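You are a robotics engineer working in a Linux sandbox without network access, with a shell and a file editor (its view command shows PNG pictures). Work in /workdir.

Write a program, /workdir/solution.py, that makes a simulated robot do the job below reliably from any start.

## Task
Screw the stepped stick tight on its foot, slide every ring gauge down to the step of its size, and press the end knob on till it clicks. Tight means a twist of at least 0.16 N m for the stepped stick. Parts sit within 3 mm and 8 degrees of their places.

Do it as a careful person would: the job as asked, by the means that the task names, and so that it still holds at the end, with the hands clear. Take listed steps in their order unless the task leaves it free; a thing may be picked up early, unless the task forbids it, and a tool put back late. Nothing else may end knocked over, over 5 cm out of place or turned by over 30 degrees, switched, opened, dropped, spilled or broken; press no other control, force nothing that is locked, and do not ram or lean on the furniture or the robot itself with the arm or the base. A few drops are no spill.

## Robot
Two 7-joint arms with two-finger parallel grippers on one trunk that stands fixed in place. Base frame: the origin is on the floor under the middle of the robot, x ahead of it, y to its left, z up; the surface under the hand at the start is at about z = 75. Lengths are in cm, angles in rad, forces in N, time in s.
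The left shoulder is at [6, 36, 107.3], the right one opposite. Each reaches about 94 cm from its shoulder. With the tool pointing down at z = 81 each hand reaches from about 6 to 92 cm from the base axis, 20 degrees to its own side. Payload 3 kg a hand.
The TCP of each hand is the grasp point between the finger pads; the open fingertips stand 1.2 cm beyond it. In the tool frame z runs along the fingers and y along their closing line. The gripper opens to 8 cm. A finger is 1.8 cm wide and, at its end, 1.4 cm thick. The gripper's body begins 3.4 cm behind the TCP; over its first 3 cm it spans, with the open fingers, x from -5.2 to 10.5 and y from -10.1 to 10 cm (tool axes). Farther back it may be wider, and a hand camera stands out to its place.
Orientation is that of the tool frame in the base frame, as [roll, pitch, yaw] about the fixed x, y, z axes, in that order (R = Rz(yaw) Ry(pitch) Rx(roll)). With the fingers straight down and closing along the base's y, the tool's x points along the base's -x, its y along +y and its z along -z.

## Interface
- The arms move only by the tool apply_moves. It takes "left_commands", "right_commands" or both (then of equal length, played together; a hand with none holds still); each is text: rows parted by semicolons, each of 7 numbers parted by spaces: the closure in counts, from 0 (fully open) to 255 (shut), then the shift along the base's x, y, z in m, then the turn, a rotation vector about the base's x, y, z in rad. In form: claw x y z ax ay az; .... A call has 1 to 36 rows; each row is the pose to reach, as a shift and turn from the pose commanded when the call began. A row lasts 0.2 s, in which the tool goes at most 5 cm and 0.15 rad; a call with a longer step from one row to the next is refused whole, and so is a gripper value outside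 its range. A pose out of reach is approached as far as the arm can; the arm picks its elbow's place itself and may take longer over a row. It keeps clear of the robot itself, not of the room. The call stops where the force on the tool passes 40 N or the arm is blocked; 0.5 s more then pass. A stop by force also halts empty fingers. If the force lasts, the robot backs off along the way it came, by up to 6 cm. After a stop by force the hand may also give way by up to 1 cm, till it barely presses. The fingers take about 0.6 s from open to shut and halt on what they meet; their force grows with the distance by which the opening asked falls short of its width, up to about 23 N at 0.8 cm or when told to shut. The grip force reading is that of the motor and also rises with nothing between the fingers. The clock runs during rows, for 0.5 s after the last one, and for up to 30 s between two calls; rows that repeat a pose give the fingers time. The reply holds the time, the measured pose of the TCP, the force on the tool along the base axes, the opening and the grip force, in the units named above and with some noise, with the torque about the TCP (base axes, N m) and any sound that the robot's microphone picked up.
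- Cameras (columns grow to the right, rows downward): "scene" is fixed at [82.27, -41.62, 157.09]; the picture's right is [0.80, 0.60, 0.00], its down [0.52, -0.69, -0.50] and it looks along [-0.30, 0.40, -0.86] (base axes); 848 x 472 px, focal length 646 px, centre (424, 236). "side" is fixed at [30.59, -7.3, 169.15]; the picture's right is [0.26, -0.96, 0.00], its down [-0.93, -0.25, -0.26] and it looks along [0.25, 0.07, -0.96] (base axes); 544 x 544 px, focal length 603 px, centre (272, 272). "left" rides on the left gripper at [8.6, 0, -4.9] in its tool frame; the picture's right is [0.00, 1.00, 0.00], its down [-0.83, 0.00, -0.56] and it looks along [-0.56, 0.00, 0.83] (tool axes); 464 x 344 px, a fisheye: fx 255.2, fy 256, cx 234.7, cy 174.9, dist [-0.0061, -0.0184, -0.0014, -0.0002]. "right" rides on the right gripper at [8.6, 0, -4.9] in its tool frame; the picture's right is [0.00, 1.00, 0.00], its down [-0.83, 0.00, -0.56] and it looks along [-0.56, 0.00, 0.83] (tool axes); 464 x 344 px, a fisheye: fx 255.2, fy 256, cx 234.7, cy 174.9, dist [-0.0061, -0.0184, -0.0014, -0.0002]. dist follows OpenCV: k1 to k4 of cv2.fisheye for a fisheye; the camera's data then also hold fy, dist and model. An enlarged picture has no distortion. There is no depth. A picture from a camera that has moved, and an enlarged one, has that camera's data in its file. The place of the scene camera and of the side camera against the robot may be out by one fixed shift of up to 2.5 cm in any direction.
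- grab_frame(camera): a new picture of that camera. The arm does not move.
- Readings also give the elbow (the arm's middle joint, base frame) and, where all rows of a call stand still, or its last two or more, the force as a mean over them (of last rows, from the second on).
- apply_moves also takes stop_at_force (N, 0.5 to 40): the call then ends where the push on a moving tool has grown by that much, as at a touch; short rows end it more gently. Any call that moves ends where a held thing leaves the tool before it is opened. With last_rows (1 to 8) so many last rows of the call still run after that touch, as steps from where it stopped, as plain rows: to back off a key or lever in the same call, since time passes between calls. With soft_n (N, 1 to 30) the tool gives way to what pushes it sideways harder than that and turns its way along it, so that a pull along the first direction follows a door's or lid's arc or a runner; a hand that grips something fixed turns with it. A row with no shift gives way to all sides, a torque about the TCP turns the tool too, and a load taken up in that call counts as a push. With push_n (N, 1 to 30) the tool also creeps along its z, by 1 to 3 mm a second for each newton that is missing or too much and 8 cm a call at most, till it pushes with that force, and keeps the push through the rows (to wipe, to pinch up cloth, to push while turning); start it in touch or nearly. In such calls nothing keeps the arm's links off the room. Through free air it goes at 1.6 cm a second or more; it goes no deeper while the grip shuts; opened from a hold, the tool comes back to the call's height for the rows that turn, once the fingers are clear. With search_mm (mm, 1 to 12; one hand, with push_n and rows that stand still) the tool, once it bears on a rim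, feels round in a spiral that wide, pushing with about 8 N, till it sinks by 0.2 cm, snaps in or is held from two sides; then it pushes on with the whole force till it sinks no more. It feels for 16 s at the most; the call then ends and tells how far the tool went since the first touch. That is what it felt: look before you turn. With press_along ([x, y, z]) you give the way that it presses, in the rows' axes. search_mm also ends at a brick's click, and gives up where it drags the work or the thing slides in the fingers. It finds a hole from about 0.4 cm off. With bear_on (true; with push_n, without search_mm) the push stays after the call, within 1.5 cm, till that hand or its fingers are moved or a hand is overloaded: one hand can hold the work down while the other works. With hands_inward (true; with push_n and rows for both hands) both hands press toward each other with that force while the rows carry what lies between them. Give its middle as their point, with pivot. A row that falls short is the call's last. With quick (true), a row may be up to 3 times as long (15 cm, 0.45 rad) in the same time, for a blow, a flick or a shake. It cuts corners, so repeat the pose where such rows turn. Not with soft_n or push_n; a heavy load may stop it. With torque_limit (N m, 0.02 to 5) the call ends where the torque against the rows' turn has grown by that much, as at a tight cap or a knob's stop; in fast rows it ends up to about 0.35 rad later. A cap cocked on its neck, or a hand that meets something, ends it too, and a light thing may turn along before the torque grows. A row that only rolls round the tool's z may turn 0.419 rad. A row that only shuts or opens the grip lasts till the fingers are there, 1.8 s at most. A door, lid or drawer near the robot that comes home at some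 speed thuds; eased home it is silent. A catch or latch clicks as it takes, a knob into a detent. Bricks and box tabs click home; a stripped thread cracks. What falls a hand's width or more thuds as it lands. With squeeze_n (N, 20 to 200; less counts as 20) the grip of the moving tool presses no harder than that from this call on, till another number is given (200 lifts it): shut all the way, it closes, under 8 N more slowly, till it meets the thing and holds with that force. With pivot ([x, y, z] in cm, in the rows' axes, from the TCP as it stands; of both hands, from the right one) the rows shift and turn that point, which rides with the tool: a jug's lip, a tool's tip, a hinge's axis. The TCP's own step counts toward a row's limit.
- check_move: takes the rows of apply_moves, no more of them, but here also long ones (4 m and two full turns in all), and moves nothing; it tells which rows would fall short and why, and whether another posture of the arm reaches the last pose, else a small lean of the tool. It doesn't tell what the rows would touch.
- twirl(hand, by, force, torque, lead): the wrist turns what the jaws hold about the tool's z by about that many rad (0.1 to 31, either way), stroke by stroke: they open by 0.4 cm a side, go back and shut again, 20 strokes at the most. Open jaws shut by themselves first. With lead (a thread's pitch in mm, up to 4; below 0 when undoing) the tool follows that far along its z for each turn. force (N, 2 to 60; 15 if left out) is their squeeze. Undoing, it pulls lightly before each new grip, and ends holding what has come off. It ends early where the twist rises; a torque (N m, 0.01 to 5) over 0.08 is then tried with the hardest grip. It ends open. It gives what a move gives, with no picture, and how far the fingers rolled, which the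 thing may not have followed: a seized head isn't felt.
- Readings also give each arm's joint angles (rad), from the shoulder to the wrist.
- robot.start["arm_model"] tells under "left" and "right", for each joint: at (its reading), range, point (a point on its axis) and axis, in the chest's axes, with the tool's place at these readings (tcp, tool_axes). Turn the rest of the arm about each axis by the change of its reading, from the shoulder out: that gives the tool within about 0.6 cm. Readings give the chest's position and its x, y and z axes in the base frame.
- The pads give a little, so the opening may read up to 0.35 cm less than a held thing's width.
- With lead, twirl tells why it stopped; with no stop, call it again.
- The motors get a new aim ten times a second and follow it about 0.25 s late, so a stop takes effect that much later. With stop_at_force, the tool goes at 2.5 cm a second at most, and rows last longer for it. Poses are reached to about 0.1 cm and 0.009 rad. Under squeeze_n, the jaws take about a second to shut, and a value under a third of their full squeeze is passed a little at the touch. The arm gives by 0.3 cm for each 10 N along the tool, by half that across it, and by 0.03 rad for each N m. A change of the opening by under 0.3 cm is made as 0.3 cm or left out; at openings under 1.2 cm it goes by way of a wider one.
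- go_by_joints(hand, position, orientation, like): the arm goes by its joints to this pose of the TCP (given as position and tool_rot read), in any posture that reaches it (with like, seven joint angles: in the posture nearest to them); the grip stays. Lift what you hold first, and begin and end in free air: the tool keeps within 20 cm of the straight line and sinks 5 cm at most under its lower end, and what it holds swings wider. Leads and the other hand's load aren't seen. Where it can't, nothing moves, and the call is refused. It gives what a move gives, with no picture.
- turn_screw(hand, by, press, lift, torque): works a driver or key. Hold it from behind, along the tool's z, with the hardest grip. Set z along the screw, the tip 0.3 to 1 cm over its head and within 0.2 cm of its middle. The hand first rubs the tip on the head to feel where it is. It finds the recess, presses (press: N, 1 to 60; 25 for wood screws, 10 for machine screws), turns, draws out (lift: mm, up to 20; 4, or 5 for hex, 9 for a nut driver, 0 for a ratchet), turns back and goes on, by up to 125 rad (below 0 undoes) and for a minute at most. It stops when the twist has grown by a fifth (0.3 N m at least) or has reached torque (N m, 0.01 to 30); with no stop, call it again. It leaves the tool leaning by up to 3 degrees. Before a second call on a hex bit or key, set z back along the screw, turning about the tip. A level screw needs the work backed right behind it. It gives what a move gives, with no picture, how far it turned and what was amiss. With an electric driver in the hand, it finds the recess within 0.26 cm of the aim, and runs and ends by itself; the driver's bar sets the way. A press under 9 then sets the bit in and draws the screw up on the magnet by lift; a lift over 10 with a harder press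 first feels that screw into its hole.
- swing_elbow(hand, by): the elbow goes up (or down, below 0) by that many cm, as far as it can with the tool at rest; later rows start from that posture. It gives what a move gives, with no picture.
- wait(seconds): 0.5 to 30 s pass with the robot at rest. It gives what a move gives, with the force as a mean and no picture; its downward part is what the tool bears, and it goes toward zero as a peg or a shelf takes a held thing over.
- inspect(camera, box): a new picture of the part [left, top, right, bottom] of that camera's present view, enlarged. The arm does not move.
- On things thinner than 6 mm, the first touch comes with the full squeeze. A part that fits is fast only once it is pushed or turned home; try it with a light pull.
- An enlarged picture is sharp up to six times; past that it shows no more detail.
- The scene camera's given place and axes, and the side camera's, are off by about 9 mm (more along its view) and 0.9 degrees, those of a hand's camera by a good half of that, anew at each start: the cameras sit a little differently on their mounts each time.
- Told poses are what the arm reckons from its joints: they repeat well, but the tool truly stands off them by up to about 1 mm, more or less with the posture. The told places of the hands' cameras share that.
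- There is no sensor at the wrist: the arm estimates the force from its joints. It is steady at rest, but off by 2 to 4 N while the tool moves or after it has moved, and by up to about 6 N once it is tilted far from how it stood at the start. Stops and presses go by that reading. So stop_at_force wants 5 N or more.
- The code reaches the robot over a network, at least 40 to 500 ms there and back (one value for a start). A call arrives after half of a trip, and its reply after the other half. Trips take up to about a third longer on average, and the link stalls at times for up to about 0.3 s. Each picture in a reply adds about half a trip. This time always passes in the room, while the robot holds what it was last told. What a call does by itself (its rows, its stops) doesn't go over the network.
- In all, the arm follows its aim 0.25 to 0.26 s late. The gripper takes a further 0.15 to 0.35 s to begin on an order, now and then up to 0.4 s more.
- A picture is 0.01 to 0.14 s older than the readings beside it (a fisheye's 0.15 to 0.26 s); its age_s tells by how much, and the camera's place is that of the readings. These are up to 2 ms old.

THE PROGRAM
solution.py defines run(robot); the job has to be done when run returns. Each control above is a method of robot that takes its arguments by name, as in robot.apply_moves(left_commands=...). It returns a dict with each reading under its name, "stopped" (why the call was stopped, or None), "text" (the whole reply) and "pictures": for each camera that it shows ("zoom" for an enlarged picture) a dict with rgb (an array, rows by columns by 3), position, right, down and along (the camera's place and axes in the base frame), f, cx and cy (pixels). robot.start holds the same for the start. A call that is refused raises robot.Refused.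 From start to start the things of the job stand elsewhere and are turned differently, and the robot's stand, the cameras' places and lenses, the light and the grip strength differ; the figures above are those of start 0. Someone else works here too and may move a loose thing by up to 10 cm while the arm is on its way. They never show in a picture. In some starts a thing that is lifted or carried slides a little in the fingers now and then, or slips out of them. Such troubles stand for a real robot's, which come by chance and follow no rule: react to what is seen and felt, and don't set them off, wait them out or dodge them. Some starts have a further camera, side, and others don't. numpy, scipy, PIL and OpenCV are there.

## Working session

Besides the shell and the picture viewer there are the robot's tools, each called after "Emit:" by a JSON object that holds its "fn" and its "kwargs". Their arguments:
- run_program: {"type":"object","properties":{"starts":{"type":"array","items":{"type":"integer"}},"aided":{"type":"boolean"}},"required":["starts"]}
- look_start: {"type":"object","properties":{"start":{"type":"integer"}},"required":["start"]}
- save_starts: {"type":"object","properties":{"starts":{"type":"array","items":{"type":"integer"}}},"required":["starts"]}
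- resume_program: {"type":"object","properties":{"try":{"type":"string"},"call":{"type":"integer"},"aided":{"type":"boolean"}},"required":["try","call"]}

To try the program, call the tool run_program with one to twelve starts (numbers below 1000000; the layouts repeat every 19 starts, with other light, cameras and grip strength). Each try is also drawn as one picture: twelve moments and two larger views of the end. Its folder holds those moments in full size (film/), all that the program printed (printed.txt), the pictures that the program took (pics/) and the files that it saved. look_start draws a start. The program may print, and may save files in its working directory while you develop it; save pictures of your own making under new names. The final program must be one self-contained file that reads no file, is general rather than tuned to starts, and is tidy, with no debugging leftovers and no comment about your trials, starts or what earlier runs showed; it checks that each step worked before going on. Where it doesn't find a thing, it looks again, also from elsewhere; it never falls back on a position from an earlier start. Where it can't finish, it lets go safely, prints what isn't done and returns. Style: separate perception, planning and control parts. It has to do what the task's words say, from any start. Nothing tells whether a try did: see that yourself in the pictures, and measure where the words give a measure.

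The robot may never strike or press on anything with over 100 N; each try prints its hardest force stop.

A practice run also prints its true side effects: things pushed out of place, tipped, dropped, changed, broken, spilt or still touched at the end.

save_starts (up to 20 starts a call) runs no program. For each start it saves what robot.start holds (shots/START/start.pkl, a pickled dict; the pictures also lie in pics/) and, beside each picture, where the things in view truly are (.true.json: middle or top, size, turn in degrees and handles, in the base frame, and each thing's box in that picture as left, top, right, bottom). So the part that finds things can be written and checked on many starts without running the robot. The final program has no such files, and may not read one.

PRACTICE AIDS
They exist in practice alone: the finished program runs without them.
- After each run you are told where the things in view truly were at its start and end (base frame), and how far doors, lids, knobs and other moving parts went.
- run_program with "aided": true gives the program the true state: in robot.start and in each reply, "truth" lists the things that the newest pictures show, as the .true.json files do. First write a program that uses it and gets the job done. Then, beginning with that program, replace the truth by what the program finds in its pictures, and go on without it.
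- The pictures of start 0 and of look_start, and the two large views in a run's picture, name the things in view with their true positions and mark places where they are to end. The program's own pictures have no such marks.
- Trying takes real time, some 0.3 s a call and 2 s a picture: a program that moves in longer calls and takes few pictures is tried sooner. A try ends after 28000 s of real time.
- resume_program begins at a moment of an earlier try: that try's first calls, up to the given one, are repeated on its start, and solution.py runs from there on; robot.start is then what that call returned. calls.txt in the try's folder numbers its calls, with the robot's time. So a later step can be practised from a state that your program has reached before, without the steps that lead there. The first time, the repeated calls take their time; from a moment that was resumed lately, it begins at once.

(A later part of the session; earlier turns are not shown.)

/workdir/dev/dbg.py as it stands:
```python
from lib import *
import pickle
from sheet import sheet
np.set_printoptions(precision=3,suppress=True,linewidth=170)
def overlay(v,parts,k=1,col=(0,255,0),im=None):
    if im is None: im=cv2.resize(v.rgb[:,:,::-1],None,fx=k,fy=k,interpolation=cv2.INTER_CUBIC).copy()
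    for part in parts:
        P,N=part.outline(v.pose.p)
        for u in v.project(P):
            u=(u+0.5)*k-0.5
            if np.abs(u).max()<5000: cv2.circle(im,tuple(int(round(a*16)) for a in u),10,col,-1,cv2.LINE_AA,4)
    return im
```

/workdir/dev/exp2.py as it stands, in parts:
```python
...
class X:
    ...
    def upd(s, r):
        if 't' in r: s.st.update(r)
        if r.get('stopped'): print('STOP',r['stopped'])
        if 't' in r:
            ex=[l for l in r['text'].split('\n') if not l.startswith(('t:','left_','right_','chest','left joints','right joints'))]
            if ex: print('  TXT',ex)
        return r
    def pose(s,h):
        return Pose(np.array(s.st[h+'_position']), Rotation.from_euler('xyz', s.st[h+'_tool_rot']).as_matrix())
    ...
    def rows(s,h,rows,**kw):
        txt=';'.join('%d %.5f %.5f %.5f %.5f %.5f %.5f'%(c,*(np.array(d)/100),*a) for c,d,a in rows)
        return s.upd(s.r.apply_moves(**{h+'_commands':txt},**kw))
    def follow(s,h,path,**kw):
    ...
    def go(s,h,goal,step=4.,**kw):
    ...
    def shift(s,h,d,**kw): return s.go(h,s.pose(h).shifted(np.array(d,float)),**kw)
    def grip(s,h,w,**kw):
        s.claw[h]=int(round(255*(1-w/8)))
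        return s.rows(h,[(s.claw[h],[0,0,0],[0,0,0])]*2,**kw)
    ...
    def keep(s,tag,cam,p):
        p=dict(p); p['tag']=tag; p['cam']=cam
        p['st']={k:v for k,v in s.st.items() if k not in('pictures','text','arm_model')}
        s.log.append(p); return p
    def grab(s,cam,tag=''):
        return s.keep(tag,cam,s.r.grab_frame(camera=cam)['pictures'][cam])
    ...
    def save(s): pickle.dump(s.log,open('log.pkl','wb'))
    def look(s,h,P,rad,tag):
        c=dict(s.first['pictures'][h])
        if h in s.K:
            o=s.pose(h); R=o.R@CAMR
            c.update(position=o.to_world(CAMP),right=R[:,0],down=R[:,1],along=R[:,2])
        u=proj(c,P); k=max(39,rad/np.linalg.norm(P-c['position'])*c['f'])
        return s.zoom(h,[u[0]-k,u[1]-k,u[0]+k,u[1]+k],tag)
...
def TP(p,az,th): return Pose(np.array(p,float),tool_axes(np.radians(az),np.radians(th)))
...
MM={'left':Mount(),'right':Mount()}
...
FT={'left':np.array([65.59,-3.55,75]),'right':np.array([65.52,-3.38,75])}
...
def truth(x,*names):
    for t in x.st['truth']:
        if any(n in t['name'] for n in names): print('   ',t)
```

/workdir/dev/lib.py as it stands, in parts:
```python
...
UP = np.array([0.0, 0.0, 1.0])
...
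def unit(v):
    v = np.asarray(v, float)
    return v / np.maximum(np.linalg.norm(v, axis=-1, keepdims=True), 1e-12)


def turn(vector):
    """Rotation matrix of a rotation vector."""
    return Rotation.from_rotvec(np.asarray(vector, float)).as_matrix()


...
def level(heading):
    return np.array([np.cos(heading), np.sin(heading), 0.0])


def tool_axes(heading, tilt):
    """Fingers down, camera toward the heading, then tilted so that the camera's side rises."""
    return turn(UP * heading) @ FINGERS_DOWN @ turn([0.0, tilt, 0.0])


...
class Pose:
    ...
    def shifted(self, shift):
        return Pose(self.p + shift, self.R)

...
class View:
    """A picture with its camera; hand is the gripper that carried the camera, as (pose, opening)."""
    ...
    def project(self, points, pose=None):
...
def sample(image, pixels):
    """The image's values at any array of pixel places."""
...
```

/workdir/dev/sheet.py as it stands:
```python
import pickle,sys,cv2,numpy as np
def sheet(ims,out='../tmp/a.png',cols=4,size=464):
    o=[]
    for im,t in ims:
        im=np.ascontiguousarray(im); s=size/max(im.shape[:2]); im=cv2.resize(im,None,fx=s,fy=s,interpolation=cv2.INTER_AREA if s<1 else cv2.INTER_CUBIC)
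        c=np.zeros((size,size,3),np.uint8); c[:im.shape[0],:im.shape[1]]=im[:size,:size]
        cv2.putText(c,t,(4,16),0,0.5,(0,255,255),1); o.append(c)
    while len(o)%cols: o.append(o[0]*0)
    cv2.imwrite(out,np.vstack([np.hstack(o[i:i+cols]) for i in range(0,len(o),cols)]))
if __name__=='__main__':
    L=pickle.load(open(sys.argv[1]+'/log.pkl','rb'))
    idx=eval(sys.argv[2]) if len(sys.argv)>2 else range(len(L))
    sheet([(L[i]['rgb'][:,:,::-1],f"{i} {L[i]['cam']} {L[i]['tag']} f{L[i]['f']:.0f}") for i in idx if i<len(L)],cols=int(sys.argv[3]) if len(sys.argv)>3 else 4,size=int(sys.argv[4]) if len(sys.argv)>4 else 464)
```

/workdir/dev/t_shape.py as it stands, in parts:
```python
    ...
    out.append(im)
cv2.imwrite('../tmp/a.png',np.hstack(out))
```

```bash
cd /workdir/dev; cat ../runs/015_start0/printed.txt | grep -v 'TXT.*stopped in' | sed -e "s/'size.*'tilt'/tilt/" -e 's/ T \[[^]]*\]//' | cut -c1-140 | head -42;  python3 sheet.py ../runs/015_start0 "[1,2,5,6,9,10,12,13,14,15,16,17,18,19,20,21,22,23]" 6 266
```

```text
down t 245.1 [49.85, 3.42, 76.52] [-3.136, -0.644, -0.002] F [1.0, -1.1, 3.8] w 3.7 0.4
lift t 249.2 [49.85, 3.42, 79.45] [-3.136, -0.644, -0.002] F [0.6, -0.7, 2.3] w 2.65 22.6
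    {'name': 'orange ring gauge', 'centre': [49.8, 3.4, 78.4], tilt: 0, 'foot_top_z': [77.9, 78.9]}
over t 255.5 [65.67, -3.45, 92.37] [-3.14, -0.646, 0.002] F [-0.6, -0.7, 1.4] w 2.65 23.0
    {'name': 'orange ring gauge', 'centre': [65.7, -3.4, 91.3], tilt: 0, 'foot_top_z': [90.9, 91.8]}
STOP stopped in row 22 (left hand): the force on the tool changed by as much as was asked; the commanded pose now lies on the row's line, as
seat 81.58 t 262.1 [65.58, -3.53, 82.27] [-3.14, -0.644, 0.002] F [-1.8, -1.5, 0.9] w 2.62 22.8
    {'name': 'orange ring gauge', 'centre': [65.5, -3.5, 81.2], tilt: 7, 'foot_top_z': [80.6, 81.9]}
    {'name': 'orange ring gauge', 'centre': [65.5, -3.5, 80.4], tilt: 1, 'foot_top_z': [80.0, 80.9]}
down t 275.2 [59.62, 3.74, 76.53] [-3.141, -0.574, 0.525] F [0.1, -0.7, 4.0] w 3.4 0.1
lift t 279.3 [59.61, 3.84, 79.45] [-3.136, -0.574, 0.522] F [0.0, -0.4, 1.3] w 2.25 22.4
    {'name': 'purple ring gauge', 'centre': [59.6, 3.9, 78.4], tilt: 0, 'foot_top_z': [77.9, 78.9]}
over t 285.1 [65.54, -3.58, 92.42] [3.14, -0.571, 0.525] F [0.7, -1.6, 1.8] w 2.25 22.7
    {'name': 'purple ring gauge', 'centre': [65.5, -3.6, 91.4], tilt: 0, 'foot_top_z': [90.9, 91.8]}
seat 90.08 t 288.4 [65.54, -3.55, 90.1] [-3.141, -0.579, 0.526] F [0.2, -0.1, 1.2] w 2.25 23.5
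    {'name': 'purple ring gauge', 'centre': [65.5, -3.5, 89.0], tilt: 0, 'foot_top_z': [88.6, 89.5]}
    {'name': 'purple ring gauge', 'centre': [65.5, -3.5, 83.5], tilt: 1, 'foot_top_z': [83.0, 83.9]}
down t 301.2 [57.24, -5.27, 76.29] [3.14, 0.004, 1.047] F [0.8, 1.3, 0.7] w 2.74 0.0
lift t 305.5 [57.21, -5.23, 79.24] [3.14, 0.004, 1.047] F [-0.3, 0.8, 0.5] w 1.67 23.2
    {'name': 'teal ring gauge', 'centre': [57.2, -5.3, 78.5], tilt: 0, 'foot_top_z': [78.0, 78.9]}
over t 311.3 [65.61, -3.64, 92.27] [-3.14, 0.0, 1.047] F [-0.1, 1.4, 0.3] w 1.67 23.1
    {'name': 'teal ring gauge', 'centre': [65.6, -3.7, 91.4], tilt: 0, 'foot_top_z': [91.0, 91.9]}
STOP stopped in row 5 (left hand): the force on the tool changed by as much as was asked; the commanded pose now lies on the row's line, as 
seat 89.40 t 314.5 [65.64, -3.7, 90.86] [-3.14, 0.0, 1.047] F [0.3, 2.1, 0.1] w 1.67 23.3
    {'name': 'teal ring gauge', 'centre': [65.6, -3.7, 90.1], tilt: 4, 'foot_top_z': [89.6, 90.6]}
    {'name': 'teal ring gauge', 'centre': [65.5, -3.5, 88.4], tilt: 1, 'foot_top_z': [88.0, 88.9]}
 t 324.3 [72.03, 8.43, 79.9] [3.14, 0.002, 0.346] F [0.7, 1.9, 1.0] w 3.56 0.1
lift t 331.2 [72.02, 8.43, 79.85] [3.141, -0.003, 0.354] F [-0.6, 0.5, -0.1] w 1.76 23.5
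    {'name': 'end knob', 'centre': [72.1, 8.5, 78.9], tilt: 0, 'foot_top_z': [78.0, 79.9]}
over t 337.4 [65.49, -3.53, 92.74] [-3.14, 0.0, 0.347] F [0.0, 0.2, 0.5] w 1.76 22.1
    {'name': 'end knob', 'centre': [65.5, -3.5, 91.8], tilt: 0, 'foot_top_z': [90.8, 92.8]}
STOP stopped in row 17 (left hand): the force on the tool changed by as much as was asked; the commanded pose now lies on the row's line, as
touch t 343.1 [65.5, -3.56, 91.62] [-3.14, 0.0, 0.356] F [0.3, 1.3, 1.1] w 1.76 23.0
    {'name': 'end knob', 'centre': [65.5, -3.5, 90.7], tilt: 0, 'foot_top_z': [89.7, 91.6]}
press t 345.6 [65.5, -3.58, 91.6] [3.142, 0.0, 0.356] F [-1.1, 2.2, 5.8] w 1.76 22.5
    {'name': 'end knob', 'centre': [65.5, -3.5, 90.7], tilt: 0, 'foot_top_z': [89.7, 91.6]}
press t 348.1 [65.52, -3.58, 91.59] [3.142, 0.0, 0.356] F [-3.5, 2.7, 9.3] w 1.76 23.3
    {'name': 'end knob', 'centre': [65.6, -3.5, 90.7], tilt: 0, 'foot_top_z': [89.7, 91.6]}
  TXT ['heard: snap']
press t 350.6 [65.45, -3.58, 91.47] [3.142, 0.0, 0.356] F [-5.1, 4.6, 11.9] w 1.76 23.3
    {'name': 'end knob', 'centre': [65.5, -3.5, 90.6], tilt: 0, 'foot_top_z': [89.6, 91.5]}
press t 353.1 [65.46, -3.57, 91.43] [3.14, -0.002, 0.354] F [-6.5, 4.5, 16.2] w 1.76 22.9
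```

View /workdir/tmp/a.png

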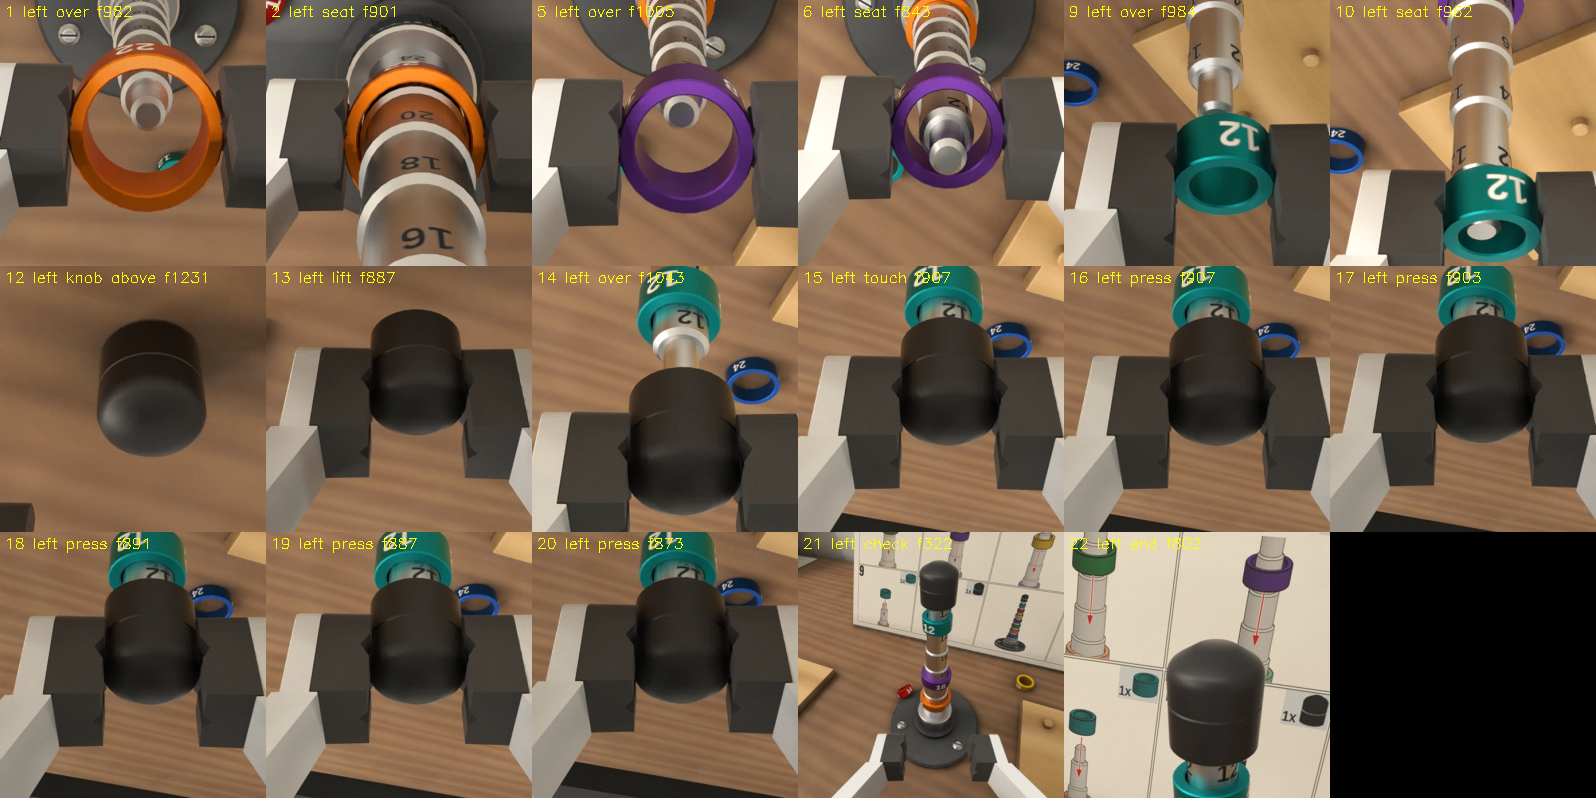

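```bash
cd /workdir/dev; cat > e10.py <<'EOF'
def run(robot):
    x=X(robot); h='left'; F=np.array([65.53,-3.55,75]); B=F+UP*1.6
    def sh(tag): st=x.st; print(tag,st[h+'_position'],st[h+'_tool_rot'][2],'F',st[h+'_force'],'T',st[h+'_wrist_torque'],st[h+'_width'],'|',(x.st['stopped'] or '')[:20])
    x.upd=lambda r:(x.st.update(r) if 't' in r else 0,r)[1]
    try:
        x.go(h,TP(B+UP*5.3,30,37),step=1); x.grip(h,0); sh('held')
        for k in range(5): x.rows(h,[(255,[0,0,0.3],[0,0,0])]); sh('pull')
        x.grip(h,4); sh('open')
        for w in (4,0):
          for lim in (0.1,0.2,0.3,0.4):
            x.grip(h,4); x.go(h,TP(B+UP*5.6,30,37)); x.go(h,TP(B+UP*5.6,25,37)); x.grip(h,w); sh('  held')
            x.follow(h,[TP(B+UP*5.6,25-k*0.6,37) for k in range(1,25)],torque_limit=lim); sh('w %d lim %.1f'%(w,lim))
            if not w: x.grip(h,4); sh('  open')
        x.grab(h); truth(x,'stepped')
        x.grip(h,4); x.shift(h,[0,0,12],step=2); x.go(h,TP(B+UP*17,30,0)); x.go(h,TP(B+UP*11.3,30,0),step=1)
        for tq in (0.12,0.16,0.2,0.4):
            r=x.upd(x.r.twirl(hand=h,by=3,force=20,torque=tq,lead=1.25)); print(tq,r['text'].split('\n')[-3:])
        x.grab(h); truth(x,'stepped')
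    finally: x.save()
EOF
cat lib.py exp2.py e10.py > ../solution.py
```

```text
(no output)
```

Emit:
{"fn": "resume_program", "kwargs": {"try": "013_start0", "call": 101, "aided": true}}

```text
start 0: the program ran to its end; ended at 420 s after 62 calls; force stops 0; side effects: none; picture: runs/016_start0/film.png
truly, at the start (base frame, cm): blue ring gauge middle [50.5, -13.8, 75.4], turned -95.0 degrees; orange ring gauge middle [49.8, 3.5, 75.4], turned -21.0 degrees; green ring gauge middle [73.9, -21.5, 75.4], turned -85.0 degrees; purple ring gauge middle [59.6, 3.8, 75.4], turned -52.0 degrees; yellow ring gauge middle [74.7, -12.7, 75.4], turned 111.0 degrees; red ring gauge middle [67.7, 1.1, 76.0], turned -16.0 degrees; teal ring gauge middle [57.2, -5.3, 75.4], turned 13.0 degrees; stepped stick middle [67.3, 21.9, 76.6], turned 115.0 degrees; end knob middle [72.0, 8.5, 75.9], turned 79.0 degrees; stick board middle [60.7, 15.8, 76.0], turned -90.0 degrees; crucible middle [64.6, 33.3, 76.8], turned -80.0 degrees; gauge board middle [63.5, -20.5, 75.8], turned -90.0 degrees; gauge leaflet middle [87.9, -4.7, 88.3], turned -89.0 degrees; crucible carriage middle [55.0, 33.0, 75.9], turned -93.0 degrees; plaster flask middle [64.5, 42.0, 78.3], turned -90.0 degrees; flask chock middle [64.5, 42.0, 76.2], turned -90.0 degrees
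truly, at the end (base frame, cm): blue ring gauge middle [50.5, -13.8, 75.4], turned -95.0 degrees; orange ring gauge middle [49.8, 3.5, 75.4], turned -21.0 degrees; green ring gauge middle [73.9, -21.5, 75.4], turned -85.0 degrees; purple ring gauge middle [59.6, 3.8, 75.4], turned -52.0 degrees; yellow ring gauge middle [74.7, -12.7, 75.4], turned 111.0 degrees; red ring gauge middle [67.7, 1.1, 76.0], turned -16.0 degrees; teal ring gauge middle [57.2, -5.3, 75.4], turned 13.0 degrees; stepped stick middle [65.5, -3.5, 83.6], turned -29.0 degrees; end knob middle [72.0, 8.5, 75.9], turned 79.0 degrees; gauge board middle [63.5, -20.5, 75.8], turned -90.0 degrees; gauge leaflet middle [87.9, -4.7, 88.3], turned -89.0 degrees; stick board middle [60.7, 15.8, 76.0], turned -90.0 degrees; crucible middle [64.6, 33.3, 76.8], turned -80.0 degrees; crucible carriage middle [55.0, 33.0, 75.9], turned -93.0 degrees
65.5, -3.63, 82.19] 0.435 F [0.7, -0.6, 1.4] T [0.18, 0.23, 0.11] 3.98 | 
w 4 lim 0.1 [65.55, -3.58, 82.19] 0.422 F [0.1, -0.2, 2.8] T [0.25, 0.13, 0.15] 3.98 | stopped in row 3 (le
  held [65.54, -3.52, 82.21] 0.443 F [-0.1, -0.3, 1.4] T [0.15, 0.01, 0.13] 3.98 | 
w 4 lim 0.2 [65.54, -3.52, 82.21] 0.412 F [-0.3, -0.4, 1.6] T [0.11, 0.09, 0.53] 3.98 | stopped in row 3 (le
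  held [65.54, -3.55, 82.24] 0.443 F [0.4, 0.4, 2.0] T [0.1, -0.05, 0.09] 3.98 | 
w 4 lim 0.3 [65.55, -3.53, 82.18] 0.184 F [-0.1, -0.4, 1.2] T [0.21, -0.26, -0.03] 3.98 | 
  held [65.44, -3.6, 82.13] 0.437 F [-0.7, 0.9, 0.9] T [-0.2, 0.06, 0.07] 3.98 | 
w 4 lim 0.4 [65.6, -3.51, 82.29] 0.189 F [0.2, -0.8, 2.1] T [0.06, 0.12, 0.36] 3.98 | 
  held [65.54, -3.54, 82.17] 0.431 F [-0.3, 1.7, 2.1] T [0.07, 0.07, 0.15] 2.1 | 
w 0 lim 0.1 [65.52, -3.54, 82.17] 0.428 F [0.7, 0.8, 0.9] T [0.24, 0.24, 0.16] 2.1 | stopped in row 2 (le
  open [65.52, -3.54, 82.17] 0.428 F [0.8, -0.1, 0.8] T [0.27, 0.24, 0.24] 4.0 | 
  held [65.53, -3.54, 82.3] 0.436 F [0.1, -0.1, 2.4] T [0.33, 0.17, 0.02] 2.09 | 
w 0 lim 0.2 [65.49, -3.56, 82.3] 0.394 F [0.6, 0.1, 3.0] T [0.17, -0.16, 0.1] 2.09 | stopped in row 5 (le
  open [65.49, -3.56, 82.3] 0.394 F [0.4, -0.2, 2.3] T [0.18, -0.09, 0.13] 3.98 | 
  held [65.53, -3.54, 82.24] 0.436 F [-0.7, 0.8, 1.1] T [0.28, 0.14, 0.21] 2.1 | 
w 0 lim 0.3 [65.52, -3.55, 82.23] 0.213 F [0.2, 0.2, 2.2] T [0.28, 0.08, 0.48] 2.1 | stopped in row 23 (l
  open [65.52, -3.55, 82.23] 0.213 F [0.4, -0.6, 2.1] T [0.31, 0.09, 0.47] 4.0 | 
  held [65.5, -3.54, 82.19] 0.433 F [1.0, -0.3, 1.8] T [0.2, 0.18, 0.33] 2.1 | 
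w 0 lim 0.4 [65.55, -3.54, 82.19] 0.194 F [-1.7, 2.4, 2.9] T [0.05, 0.18, 0.41] 2.1 | 
  open [65.55, -3.53, 82.19] 0.185 F [0.7, 0.1, 2.3] T [0.05, 0.22, 0.22] 4.0 | 
    {'name': 'stepped stick', 'centre': [65.5, -3.5, 83.6], 'size': [3.4, 3.4, 13.9], 'yaw': -29.0, 'tilt': 0, 'foot_top_z': [76.6, 90.5]}
0.12 ['chest axes: [[1.0, 0.0, 0.0], [0.0, 1.0, 0.0], [0.0, 0.0, 1.0]]', 'fingers rolled: 3.002', 'strokes: 3']
0.16 ['chest axes: [[1.0, 0.0, 0.0], [0.0, 1.0, 0.0], [0.0, 0.0, 1.0]]', 'fingers rolled: 3.002', 'strokes: 3']
0.2 ['chest axes: [[1.0, 0.0, 0.0], [0.0, 1.0, 0.0], [0.0, 0.0, 1.0]]', 'fingers rolled: 3.002', 'strokes: 3']
0.4 ['chest axes: [[1.0, 0.0, 0.0], [0.0, 1.0, 0.0], [0.0, 0.0, 1.0]]', 'fingers rolled: 3.002', 'strokes: 2']
    {'name': 'stepped stick', 'centre': [65.5, -3.5, 83.6], 'size': [3.4, 3.4, 13.9], 'yaw': -29.0, 'tilt': 0, 'foot_top_z': [76.6, 90.5]}
```

```bash
cd /workdir/dev; head -22 ../runs/016_start0/printed.txt | cut -c1-150
```

```text
held [65.55, -3.52, 81.94] 0.528 F [-0.1, 1.4, 2.3] T [0.06, 0.29, 0.2] 2.1 | 
pull [65.55, -3.52, 81.94] 0.528 F [1.1, -1.2, -5.7] T [0.05, 0.25, 0.26] 2.1 | 
pull [65.55, -3.52, 81.95] 0.527 F [1.4, -3.2, -12.9] T [0.0, 0.27, 0.23] 2.1 | 
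pull [65.55, -3.52, 82.14] 0.527 F [1.4, -3.7, -13.1] T [-0.02, 0.2, 0.16] 2.11 | 
pull [65.57, -3.52, 82.46] 0.525 F [3.5, -4.1, -14.2] T [-0.01, 0.06, 0.32] 2.11 | 
pull [65.56, -3.53, 82.82] 0.525 F [2.6, -2.9, -12.4] T [0.16, 0.01, 0.22] 2.1 | 
open [65.58, -3.51, 83.01] 0.527 F [-0.4, 0.6, 0.9] T [0.11, -0.04, 0.24] 3.98 | 
  held [65.5, -3.63, 82.19] 0.435 F [0.7, -0.6, 1.4] T [0.18, 0.23, 0.11] 3.98 | 
w 4 lim 0.1 [65.55, -3.58, 82.19] 0.422 F [0.1, -0.2, 2.8] T [0.25, 0.13, 0.15] 3.98 | stopped in row 3 (le
  held [65.54, -3.52, 82.21] 0.443 F [-0.1, -0.3, 1.4] T [0.15, 0.01, 0.13] 3.98 | 
w 4 lim 0.2 [65.54, -3.52, 82.21] 0.412 F [-0.3, -0.4, 1.6] T [0.11, 0.09, 0.53] 3.98 | stopped in row 3 (le
  held [65.54, -3.55, 82.24] 0.443 F [0.4, 0.4, 2.0] T [0.1, -0.05, 0.09] 3.98 | 
w 4 lim 0.3 [65.55, -3.53, 82.18] 0.184 F [-0.1, -0.4, 1.2] T [0.21, -0.26, -0.03] 3.98 | 
  held [65.44, -3.6, 82.13] 0.437 F [-0.7, 0.9, 0.9] T [-0.2, 0.06, 0.07] 3.98 | 
w 4 lim 0.4 [65.6, -3.51, 82.29] 0.189 F [0.2, -0.8, 2.1] T [0.06, 0.12, 0.36] 3.98 | 
  held [65.54, -3.54, 82.17] 0.431 F [-0.3, 1.7, 2.1] T [0.07, 0.07, 0.15] 2.1 | 
w 0 lim 0.1 [65.52, -3.54, 82.17] 0.428 F [0.7, 0.8, 0.9] T [0.24, 0.24, 0.16] 2.1 | stopped in row 2 (le
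  open [65.52, -3.54, 82.17] 0.428 F [0.8, -0.1, 0.8] T [0.27, 0.24, 0.24] 4.0 | 
  held [65.53, -3.54, 82.3] 0.436 F [0.1, -0.1, 2.4] T [0.33, 0.17, 0.02] 2.09 | 
w 0 lim 0.2 [65.49, -3.56, 82.3] 0.394 F [0.6, 0.1, 3.0] T [0.17, -0.16, 0.1] 2.09 | stopped in row 5 (le
  open [65.49, -3.56, 82.3] 0.394 F [0.4, -0.2, 2.3] T [0.18, -0.09, 0.13] 3.98 | 
  held [65.53, -3.54, 82.24] 0.436 F [-0.7, 0.8, 1.1] T [0.28, 0.14, 0.21] 2.1 | 
```

```bash
cd /workdir/dev; cat > e11.py <<'EOF'
def run(robot):
    x=X(robot); h='left'; F=np.array([65.53,-3.55,75]); B=F+UP*1.6
    def sh(tag): st=x.st; print(tag,st[h+'_position'],st[h+'_tool_rot'][2],'F',st[h+'_force'],'T',st[h+'_wrist_torque'],st[h+'_width'],'|',(x.st['stopped'] or '')[:20],[l for l in st['text'].split('\n') if 'heard' in l])
    x.upd=lambda r:(x.st.update(r) if 't' in r else 0,r)[1]
    def P(az,z,roll=9):
        a=np.radians(az); R=turn(level(a)*np.radians(roll))@tool_axes(a,np.radians(40))
        return Pose(F+UP*z-0.3*level(a),R)
    try:
        x.grip(h,5); x.go(h,P(-60+90,18)); x.go(h,P(10,18)); x.go(h,P(10,7),step=1); sh('7'); x.look('scene',B+UP*8,8,'7')
        x.go(h,P(10,3.55),step=0.3,stop_at_force=6); sh('down');  x.look('scene',B+UP*8,8,'down'); x.grab(h)
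        x.grip(h,0); sh('held'); x.look(h,B+UP*1,3.5,'held'); truth(x,'stepped')
        for k in range(1,5):
            x.follow(h,[P(10-10*(k-1)-j,3.55) for j in (2,4,6,8,10)]); sh('turn'); x.look(h,B+UP*1,3.5,'turn'); truth(x,'stepped')
        x.look('scene',B+UP*8,8,'turned')
        x.grip(h,5); sh('open'); x.go(h,P(10,3.55)); x.grip(h,0); sh('held')
        x.follow(h,[P(10-j,3.55) for j in range(2,31,2)]); sh('turn'); x.look(h,B+UP*1,3.5,'turn'); truth(x,'stepped')
        x.grip(h,5); x.grip(h,0); sh('held')
        for k in range(4): x.rows(h,[(255,[0,0,0.3],[0,0,0])]); sh('pull')
        x.grip(h,5); sh('open'); x.shift(h,[0,0,14],step=1.5); sh('out')
    finally: x.save()
EOF
cat lib.py exp2.py e11.py > ../solution.py
```

```text
(no output)
```

Emit:
{"fn": "resume_program", "kwargs": {"try": "013_start0", "call": 101, "aided": true}}

```text
start 0: the program ran to its end; ended at 280 s after 32 calls; force stops 0; side effects: none; picture: runs/017_start0/film.png
truly, at the start (base frame, cm): blue ring gauge middle [50.5, -13.8, 75.4], turned -95.0 degrees; orange ring gauge middle [49.8, 3.5, 75.4], turned -21.0 degrees; green ring gauge middle [73.9, -21.5, 75.4], turned -85.0 degrees; purple ring gauge middle [59.6, 3.8, 75.4], turned -52.0 degrees; yellow ring gauge middle [74.7, -12.7, 75.4], turned 111.0 degrees; red ring gauge middle [67.7, 1.1, 76.0], turned -16.0 degrees; teal ring gauge middle [57.2, -5.3, 75.4], turned 13.0 degrees; stepped stick middle [67.3, 21.9, 76.6], turned 115.0 degrees; end knob middle [72.0, 8.5, 75.9], turned 79.0 degrees; stick board middle [60.7, 15.8, 76.0], turned -90.0 degrees; crucible middle [64.6, 33.3, 76.8], turned -80.0 degrees; gauge board middle [63.5, -20.5, 75.8], turned -90.0 degrees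; gauge leaflet middle [87.9, -4.7, 88.3], turned -89.0 degrees; crucible carriage middle [55.0, 33.0, 75.9], turned -93.0 degrees; plaster flask middle [64.5, 42.0, 78.3], turned -90.0 degrees; flask chock middle [64.5, 42.0, 76.2], turned -90.0 degrees
truly, at the end (base frame, cm): blue ring gauge middle [50.5, -13.8, 75.4], turned -95.0 degrees; orange ring gauge middle [49.8, 3.5, 75.4], turned -21.0 degrees; green ring gauge middle [73.9, -21.5, 75.4], turned -85.0 degrees; purple ring gauge middle [59.6, 3.8, 75.4], turned -52.0 degrees; yellow ring gauge middle [74.7, -12.7, 75.4], turned 111.0 degrees; red ring gauge middle [67.7, 1.1, 76.0], turned -16.0 degrees; teal ring gauge middle [57.2, -5.3, 75.4], turned 13.0 degrees; stepped stick middle [65.5, -3.5, 83.6], turned -39.0 degrees; end knob middle [72.0, 8.5, 75.9], turned 79.0 degrees; gauge leaflet middle [87.9, -4.7, 88.3], turned -89.0 degrees; gauge board middle [63.5, -20.5, 75.8], turned -90.0 degrees; stick board middle [60.7, 15.8, 76.0], turned -90.0 degrees; crucible middle [64.6, 33.3, 76.8], turned -80.0 degrees; crucible carriage middle [55.0, 33.0, 75.9], turned -93.0 degrees
7 [65.16, -3.69, 82.1] 0.038 F [0.5, -0.7, 2.8] T [0.11, 0.06, 0.24] 4.98 |  []
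down [65.27, -3.56, 78.5] 0.038 F [-0.4, 0.0, 2.7] T [0.12, 0.08, 0.21] 4.98 |  []
held [65.28, -3.69, 78.52] 0.05 F [0.9, -2.8, 3.1] T [-0.2, 0.06, 0.16] 3.5 |  []
    {'name': 'stepped stick', 'centre': [65.5, -3.5, 83.6], 'size': [3.4, 3.4, 13.9], 'yaw': -29.0, 'tilt': 0, 'foot_top_z': [76.6, 90.5]}
turn [65.05, -3.6, 78.52] -0.124 F [0.0, -3.5, 2.2] T [-0.04, 0.0, 0.2] 3.42 |  []
    {'name': 'stepped stick', 'centre': [65.5, -3.5, 83.6], 'size': [3.4, 3.4, 13.9], 'yaw': -29.0, 'tilt': 0, 'foot_top_z': [76.6, 90.5]}
turn [65.19, -3.56, 78.56] -0.298 F [-1.8, -4.7, 2.1] T [-0.03, 0.0, 0.24] 3.42 |  []
    {'name': 'stepped stick', 'centre': [65.5, -3.5, 83.6], 'size': [3.4, 3.4, 13.9], 'yaw': -32.0, 'tilt': 0, 'foot_top_z': [76.6, 90.5]}
turn [65.35, -3.56, 78.56] -0.483 F [-2.3, -8.1, 2.4] T [0.19, 0.02, 0.23] 3.44 |  []
    {'name': 'stepped stick', 'centre': [65.5, -3.5, 83.6], 'size': [3.4, 3.4, 13.9], 'yaw': -36.0, 'tilt': 0, 'foot_top_z': [76.6, 90.5]}
turn [65.33, -3.54, 78.6] -0.648 F [1.8, -11.7, 2.1] T [-0.16, 0.0, 0.38] 3.49 |  []
    {'name': 'stepped stick', 'centre': [65.5, -3.5, 83.6], 'size': [3.4, 3.4, 13.9], 'yaw': -39.0, 'tilt': 0, 'foot_top_z': [76.6, 90.5]}
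open [65.33, -3.55, 78.6] -0.641 F [0.2, 0.2, 1.5] T [0.21, 0.0, 0.09] 4.98 |  []
held [65.18, -3.71, 78.62] 0.025 F [3.3, -13.9, 1.8] T [-0.13, 0.02, 0.15] 3.53 |  []
turn [65.2, -3.51, 78.64] -0.471 F [-1.8, -12.3, 4.5] T [-0.26, 0.05, 0.62] 3.42 |  []
    {'name': 'stepped stick', 'centre': [65.5, -3.5, 83.6], 'size': [3.4, 3.4, 13.9], 'yaw': -39.0, 'tilt': 0, 'foot_top_z': [76.6, 90.5]}
held [65.21, -3.51, 78.67] -0.461 F [0.5, -0.6, 1.9] T [-0.13, 0.1, 0.16] 3.4 |  []
pull [65.22, -3.52, 78.68] -0.475 F [0.3, -12.6, 2.3] T [-0.29, 0.11, 0.41] 3.42 |  []
pull [65.2, -3.49, 78.72] -0.48 F [0.9, -13.1, -1.2] T [-0.17, 0.24, 0.21] 3.42 |  []
pull [65.13, -3.53, 78.94] -0.483 F [-0.6, -13.6, -6.6] T [0.11, 0.09, 0.42] 3.37 |  []
pull [65.02, -3.55, 79.23] -0.492 F [-3.1, -14.6, -6.7] T [0.08, -0.03, 0.21] 3.37 |  []
open [64.97, -3.54, 79.3] -0.494 F [-0.6, -1.0, 1.6] T [0.11, -0.04, 0.11] 4.96 |  []
out [65.38, -2.8, 93.6] -0.485 F [0.6, -0.1, 1.4] T [0.11, 0.12, 0.2] 4.96 |  []
```

```bash
cd /workdir/dev;  python3 sheet.py ../runs/017_start0 "[0,1,8,2,3,4,7,9]" 4 400
```

```text
(no output)
```

View /workdir/tmp/a.png

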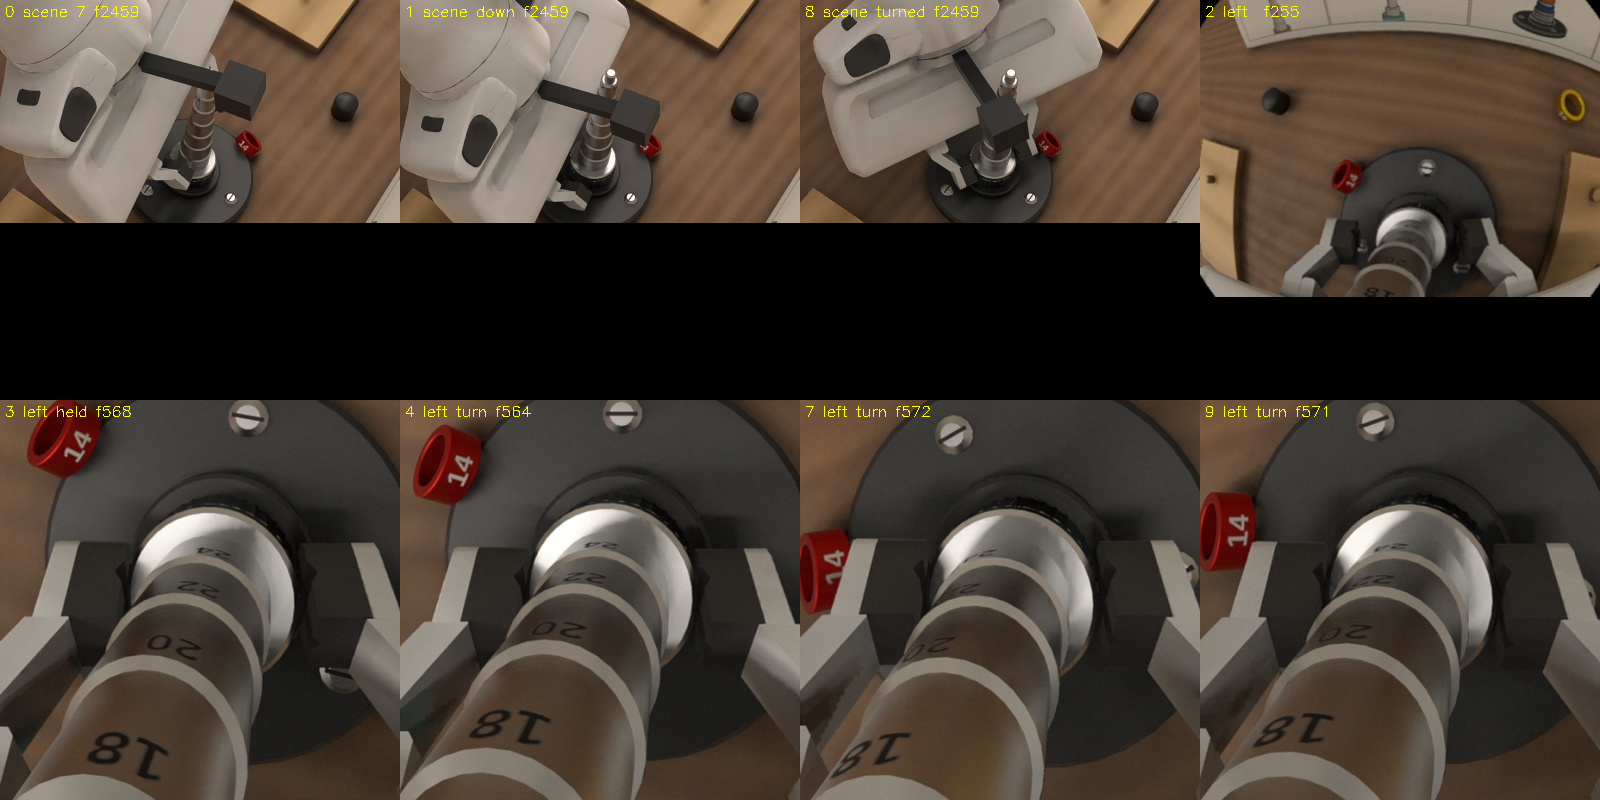

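```bash
cd /workdir/dev; cat > e12.py <<'EOF'
def run(robot):
    x=X(robot); h='left'; F=np.array([65.53,-3.53,75]); B=F+UP*1.6
    def sh(tag):
        st=x.st; x.upd(x.r.inspect(camera='scene',box=[330,200,530,400])) if 0 else x.look(h,B+UP*1,3.5,tag)
        print(tag,st[h+'_position'],st[h+'_tool_rot'][2],'F',st[h+'_force'],'T',st[h+'_wrist_torque'][2],st[h+'_width'],'|',(x.st['stopped'] or '')[:20],[l for l in st['text'].split('\n') if 'heard' in l],[t['yaw'] for t in x.st['truth'] if 'stepped' in t['name']])
    def upd(r):
        if 't' in r: x.st.update(r)
        if 'truth' in r: x.st['truth']=r['truth']
        return r
    x.upd=upd
    def zoom(cam,box,tag=''):
        H,W=344,464; box=np.clip(box,0,[W,H,W,H]); return x.keep(tag,cam,upd(x.r.inspect(camera=cam,box=[int(round(b)) for b in box]))['pictures']['zoom'])
    x.zoom=zoom
    def P(az,z,roll=8):
        a=np.radians(az); R=turn(level(a)*np.radians(roll))@tool_axes(a,np.radians(40))
        down=R@np.array([-np.sin(0.7),0,np.cos(0.7)])
        return Pose(F+UP*(z-0.65)-0.65*down-0.25*level(a),R)
    def Q(az,z):
        a=np.radians(az); R=tool_axes(a,np.radians(73))
        return Pose(F+UP*z-0.5*level(a),R)
    try:
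        x.grip(h,5); x.go(h,P(30,18)); x.go(h,P(10,18)); x.go(h,P(10,7),step=1)
        x.go(h,P(10,3.5),step=0.3,stop_at_force=6); sh('down')
        for s in range(2):
            x.grip(h,0); sh('held')
            for k in range(1,4):
                x.follow(h,[P(10-12*(k-1)-j,3.5) for j in (4,8,12)]); sh('turn')
            x.grip(h,5); x.go(h,P(10,3.5)); 
        x.go(h,P(10,18),step=2); x.go(h,Q(10,18).shifted(-level(0.17)*5)); x.go(h,Q(10,7).shifted(-level(0.17)*5)); x.go(h,Q(10,7),step=0.5,stop_at_force=6); sh('in')
        x.go(h,Q(10,3.9),step=0.2,stop_at_force=6); sh('down'); z=x.pose(h).p[2]-75; z=z+0.15 if z>4 else z
        for s in range(2):
            x.go(h,Q(10,z)); x.grip(h,0); sh('held')
            for k in range(1,3):
                x.follow(h,[Q(10-12*(k-1)-j,z) for j in (4,8,12)]); sh('turn')
            x.grip(h,5)
    finally: x.save()
EOF
cat lib.py exp2.py e12.py > ../solution.py
```

```text
(no output)
```

Emit:
{"fn": "resume_program", "kwargs": {"try": "013_start0", "call": 101, "aided": true}}

```text
start 0: the program ran to its end; ended at 301 s after 49 calls; force stops 0; side effects: none; picture: runs/018_start0/film.png
truly, at the start (base frame, cm): blue ring gauge middle [50.5, -13.8, 75.4], turned -95.0 degrees; orange ring gauge middle [49.8, 3.5, 75.4], turned -21.0 degrees; green ring gauge middle [73.9, -21.5, 75.4], turned -85.0 degrees; purple ring gauge middle [59.6, 3.8, 75.4], turned -52.0 degrees; yellow ring gauge middle [74.7, -12.7, 75.4], turned 111.0 degrees; red ring gauge middle [67.7, 1.1, 76.0], turned -16.0 degrees; teal ring gauge middle [57.2, -5.3, 75.4], turned 13.0 degrees; stepped stick middle [67.3, 21.9, 76.6], turned 115.0 degrees; end knob middle [72.0, 8.5, 75.9], turned 79.0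 degrees; stick board middle [60.7, 15.8, 76.0], turned -90.0 degrees; crucible middle [64.6, 33.3, 76.8], turned -80.0 degrees; gauge board middle [63.5, -20.5, 75.8], turned -90.0 degrees; gauge leaflet middle [87.9, -4.7, 88.3], turned -89.0 degrees; crucible carriage middle [55.0, 33.0, 75.9], turned -93.0 degrees; plaster flask middle [64.5, 42.0, 78.3], turned -90.0 degrees; flask chock middle [64.5, 42.0, 76.2], turned -90.0 degrees
truly, at the end (base frame, cm): blue ring gauge middle [50.5, -13.8, 75.4], turned -95.0 degrees; orange ring gauge middle [49.8, 3.5, 75.4], turned -21.0 degrees; green ring gauge middle [73.9, -21.5, 75.4], turned -85.0 degrees; purple ring gauge middle [59.6, 3.8, 75.4], turned -52.0 degrees; yellow ring gauge middle [74.7, -12.7, 75.4], turned 111.0 degrees; red ring gauge middle [67.7, 1.1, 76.0], turned -16.0 degrees; teal ring gauge middle [56.6, -3.2, 75.4], turned -2.0 degrees; stepped stick middle [65.5, -3.5, 83.6], turned -39.0 degrees; end knob middle [72.0, 8.5, 75.9], turned 79.0 degrees; gauge board middle [63.5, -20.5, 75.8], turned -90.0 degrees; stick board middle [60.7, 15.8, 76.0], turned -90.0 degrees; gauge leaflet middle [87.9, -4.7, 88.3], turned -89.0 degrees; crucible middle [64.6, 33.3, 76.8], turned -80.0 degrees; crucible carriage middle [55.0, 33.0, 75.9], turned -93.0 degrees
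down [65.35, -3.66, 78.46] 0.063 F [0.7, -0.6, 2.2] T 0.32 4.98 |  [] [-29.0]
held [65.34, -3.67, 78.48] 0.066 F [0.4, 0.2, 2.4] T 0.24 3.49 |  [] [-29.0]
turn [65.13, -3.57, 78.46] -0.141 F [-1.9, 1.0, 2.4] T 0.37 3.39 |  [] [-29.0]
turn [65.31, -3.56, 78.51] -0.359 F [-1.1, 1.2, 2.8] T 0.48 3.4 |  [] [-32.0]
turn [65.43, -3.57, 78.52] -0.572 F [0.8, -1.5, 2.3] T 0.22 3.43 |  [] [-39.0]
held [65.24, -3.71, 78.52] 0.059 F [-0.6, -0.1, 1.4] T 0.23 3.51 |  [] [-39.0]
turn [65.15, -3.62, 78.51] -0.139 F [-5.1, 1.3, 4.7] T 0.24 3.47 |  [] [-39.0]
turn [65.24, -3.51, 78.5] -0.36 F [-4.2, 1.3, 5.3] T 0.45 3.39 |  [] [-39.0]
turn [65.46, -3.58, 78.52] -0.569 F [0.5, -3.3, 4.0] T 0.52 3.42 |  [] [-39.0]
in [65.03, -3.59, 82.04] 0.183 F [-0.2, -1.5, 3.7] T 0.14 5.03 |  [] [-39.0]
down [65.11, -3.61, 79.03] 0.161 F [0.0, -1.1, 7.3] T 0.29 5.03 |  [] [-39.0]
held [64.97, -3.64, 79.21] 0.168 F [-0.5, 0.0, 7.9] T 0.18 3.36 |  [] [-39.0]
turn [64.89, -3.51, 79.19] -0.007 F [-4.6, 0.5, 8.6] T 0.52 3.36 |  [] [-39.0]
turn [65.09, -3.44, 79.13] -0.253 F [-1.5, 1.1, 7.1] T 0.34 3.36 |  [] [-39.0]
held [65.18, -3.62, 79.08] 0.161 F [1.4, -1.0, 3.5] T 0.4 3.36 |  [] [-39.0]
turn [64.97, -3.53, 79.11] -0.018 F [-0.8, -0.8, 3.1] T 0.3 3.36 |  [] [-39.0]
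turn [65.08, -3.43, 79.15] -0.255 F [-0.8, -1.9, 1.0] T 0.39 3.36 |  [] [-39.0]
```

```bash
cd /workdir/dev; df -h /workdir | tail -1; du -sh ../runs; ls ../runs/015_start0/pics | head -5; cat > t_shape2.py <<'EOF'
from dbg import *
exec(open('exp2.py').read())
L=pickle.load(open('../runs/015_start0/log.pkl','rb')); L2=pickle.load(open('../runs/014_start0/log.pkl','rb'))
F=FT['left']; out=[]
v=View(L[22],MM['left']); e=v.pose.p; t=unit((e-F)*[1,1,0]); b=np.cross(UP,t); print(e-F)
z0,z1=13.9,16.9; k=int(700/(z1-z0)); zs=np.linspace(z1,z0,700); ys=np.arange(-300,300)/k
im=sample(v.rgb,v.project(F+zs[:,None,None]*UP+ys[None,:,None]*b))[:,:,::-1].copy()
for z in np.arange(14,z1,0.2):
    y=int((z1-z)*k); cv2.line(im,(0,y),(40,y),(0,255,0),1); cv2.putText(im,'%.1f'%z,(42,y+4),0,0.4,(0,255,0))
out.append(im)
im=cv2.resize(L2[9]['rgb'][:,:,::-1][40:380,60:400],(700,700),interpolation=cv2.INTER_CUBIC); out.append(im)
cv2.imwrite('../tmp/a.png',np.hstack(out))
EOF
python3 t_shape2.py
```

```text
/dev/vda        252G  1.8G   80G   3% /
256M	../runs
133_zoom.json
133_zoom.png
138_zoom.json
138_zoom.png
142_zoom.json
[-8.932 -2.91  19.748]
```

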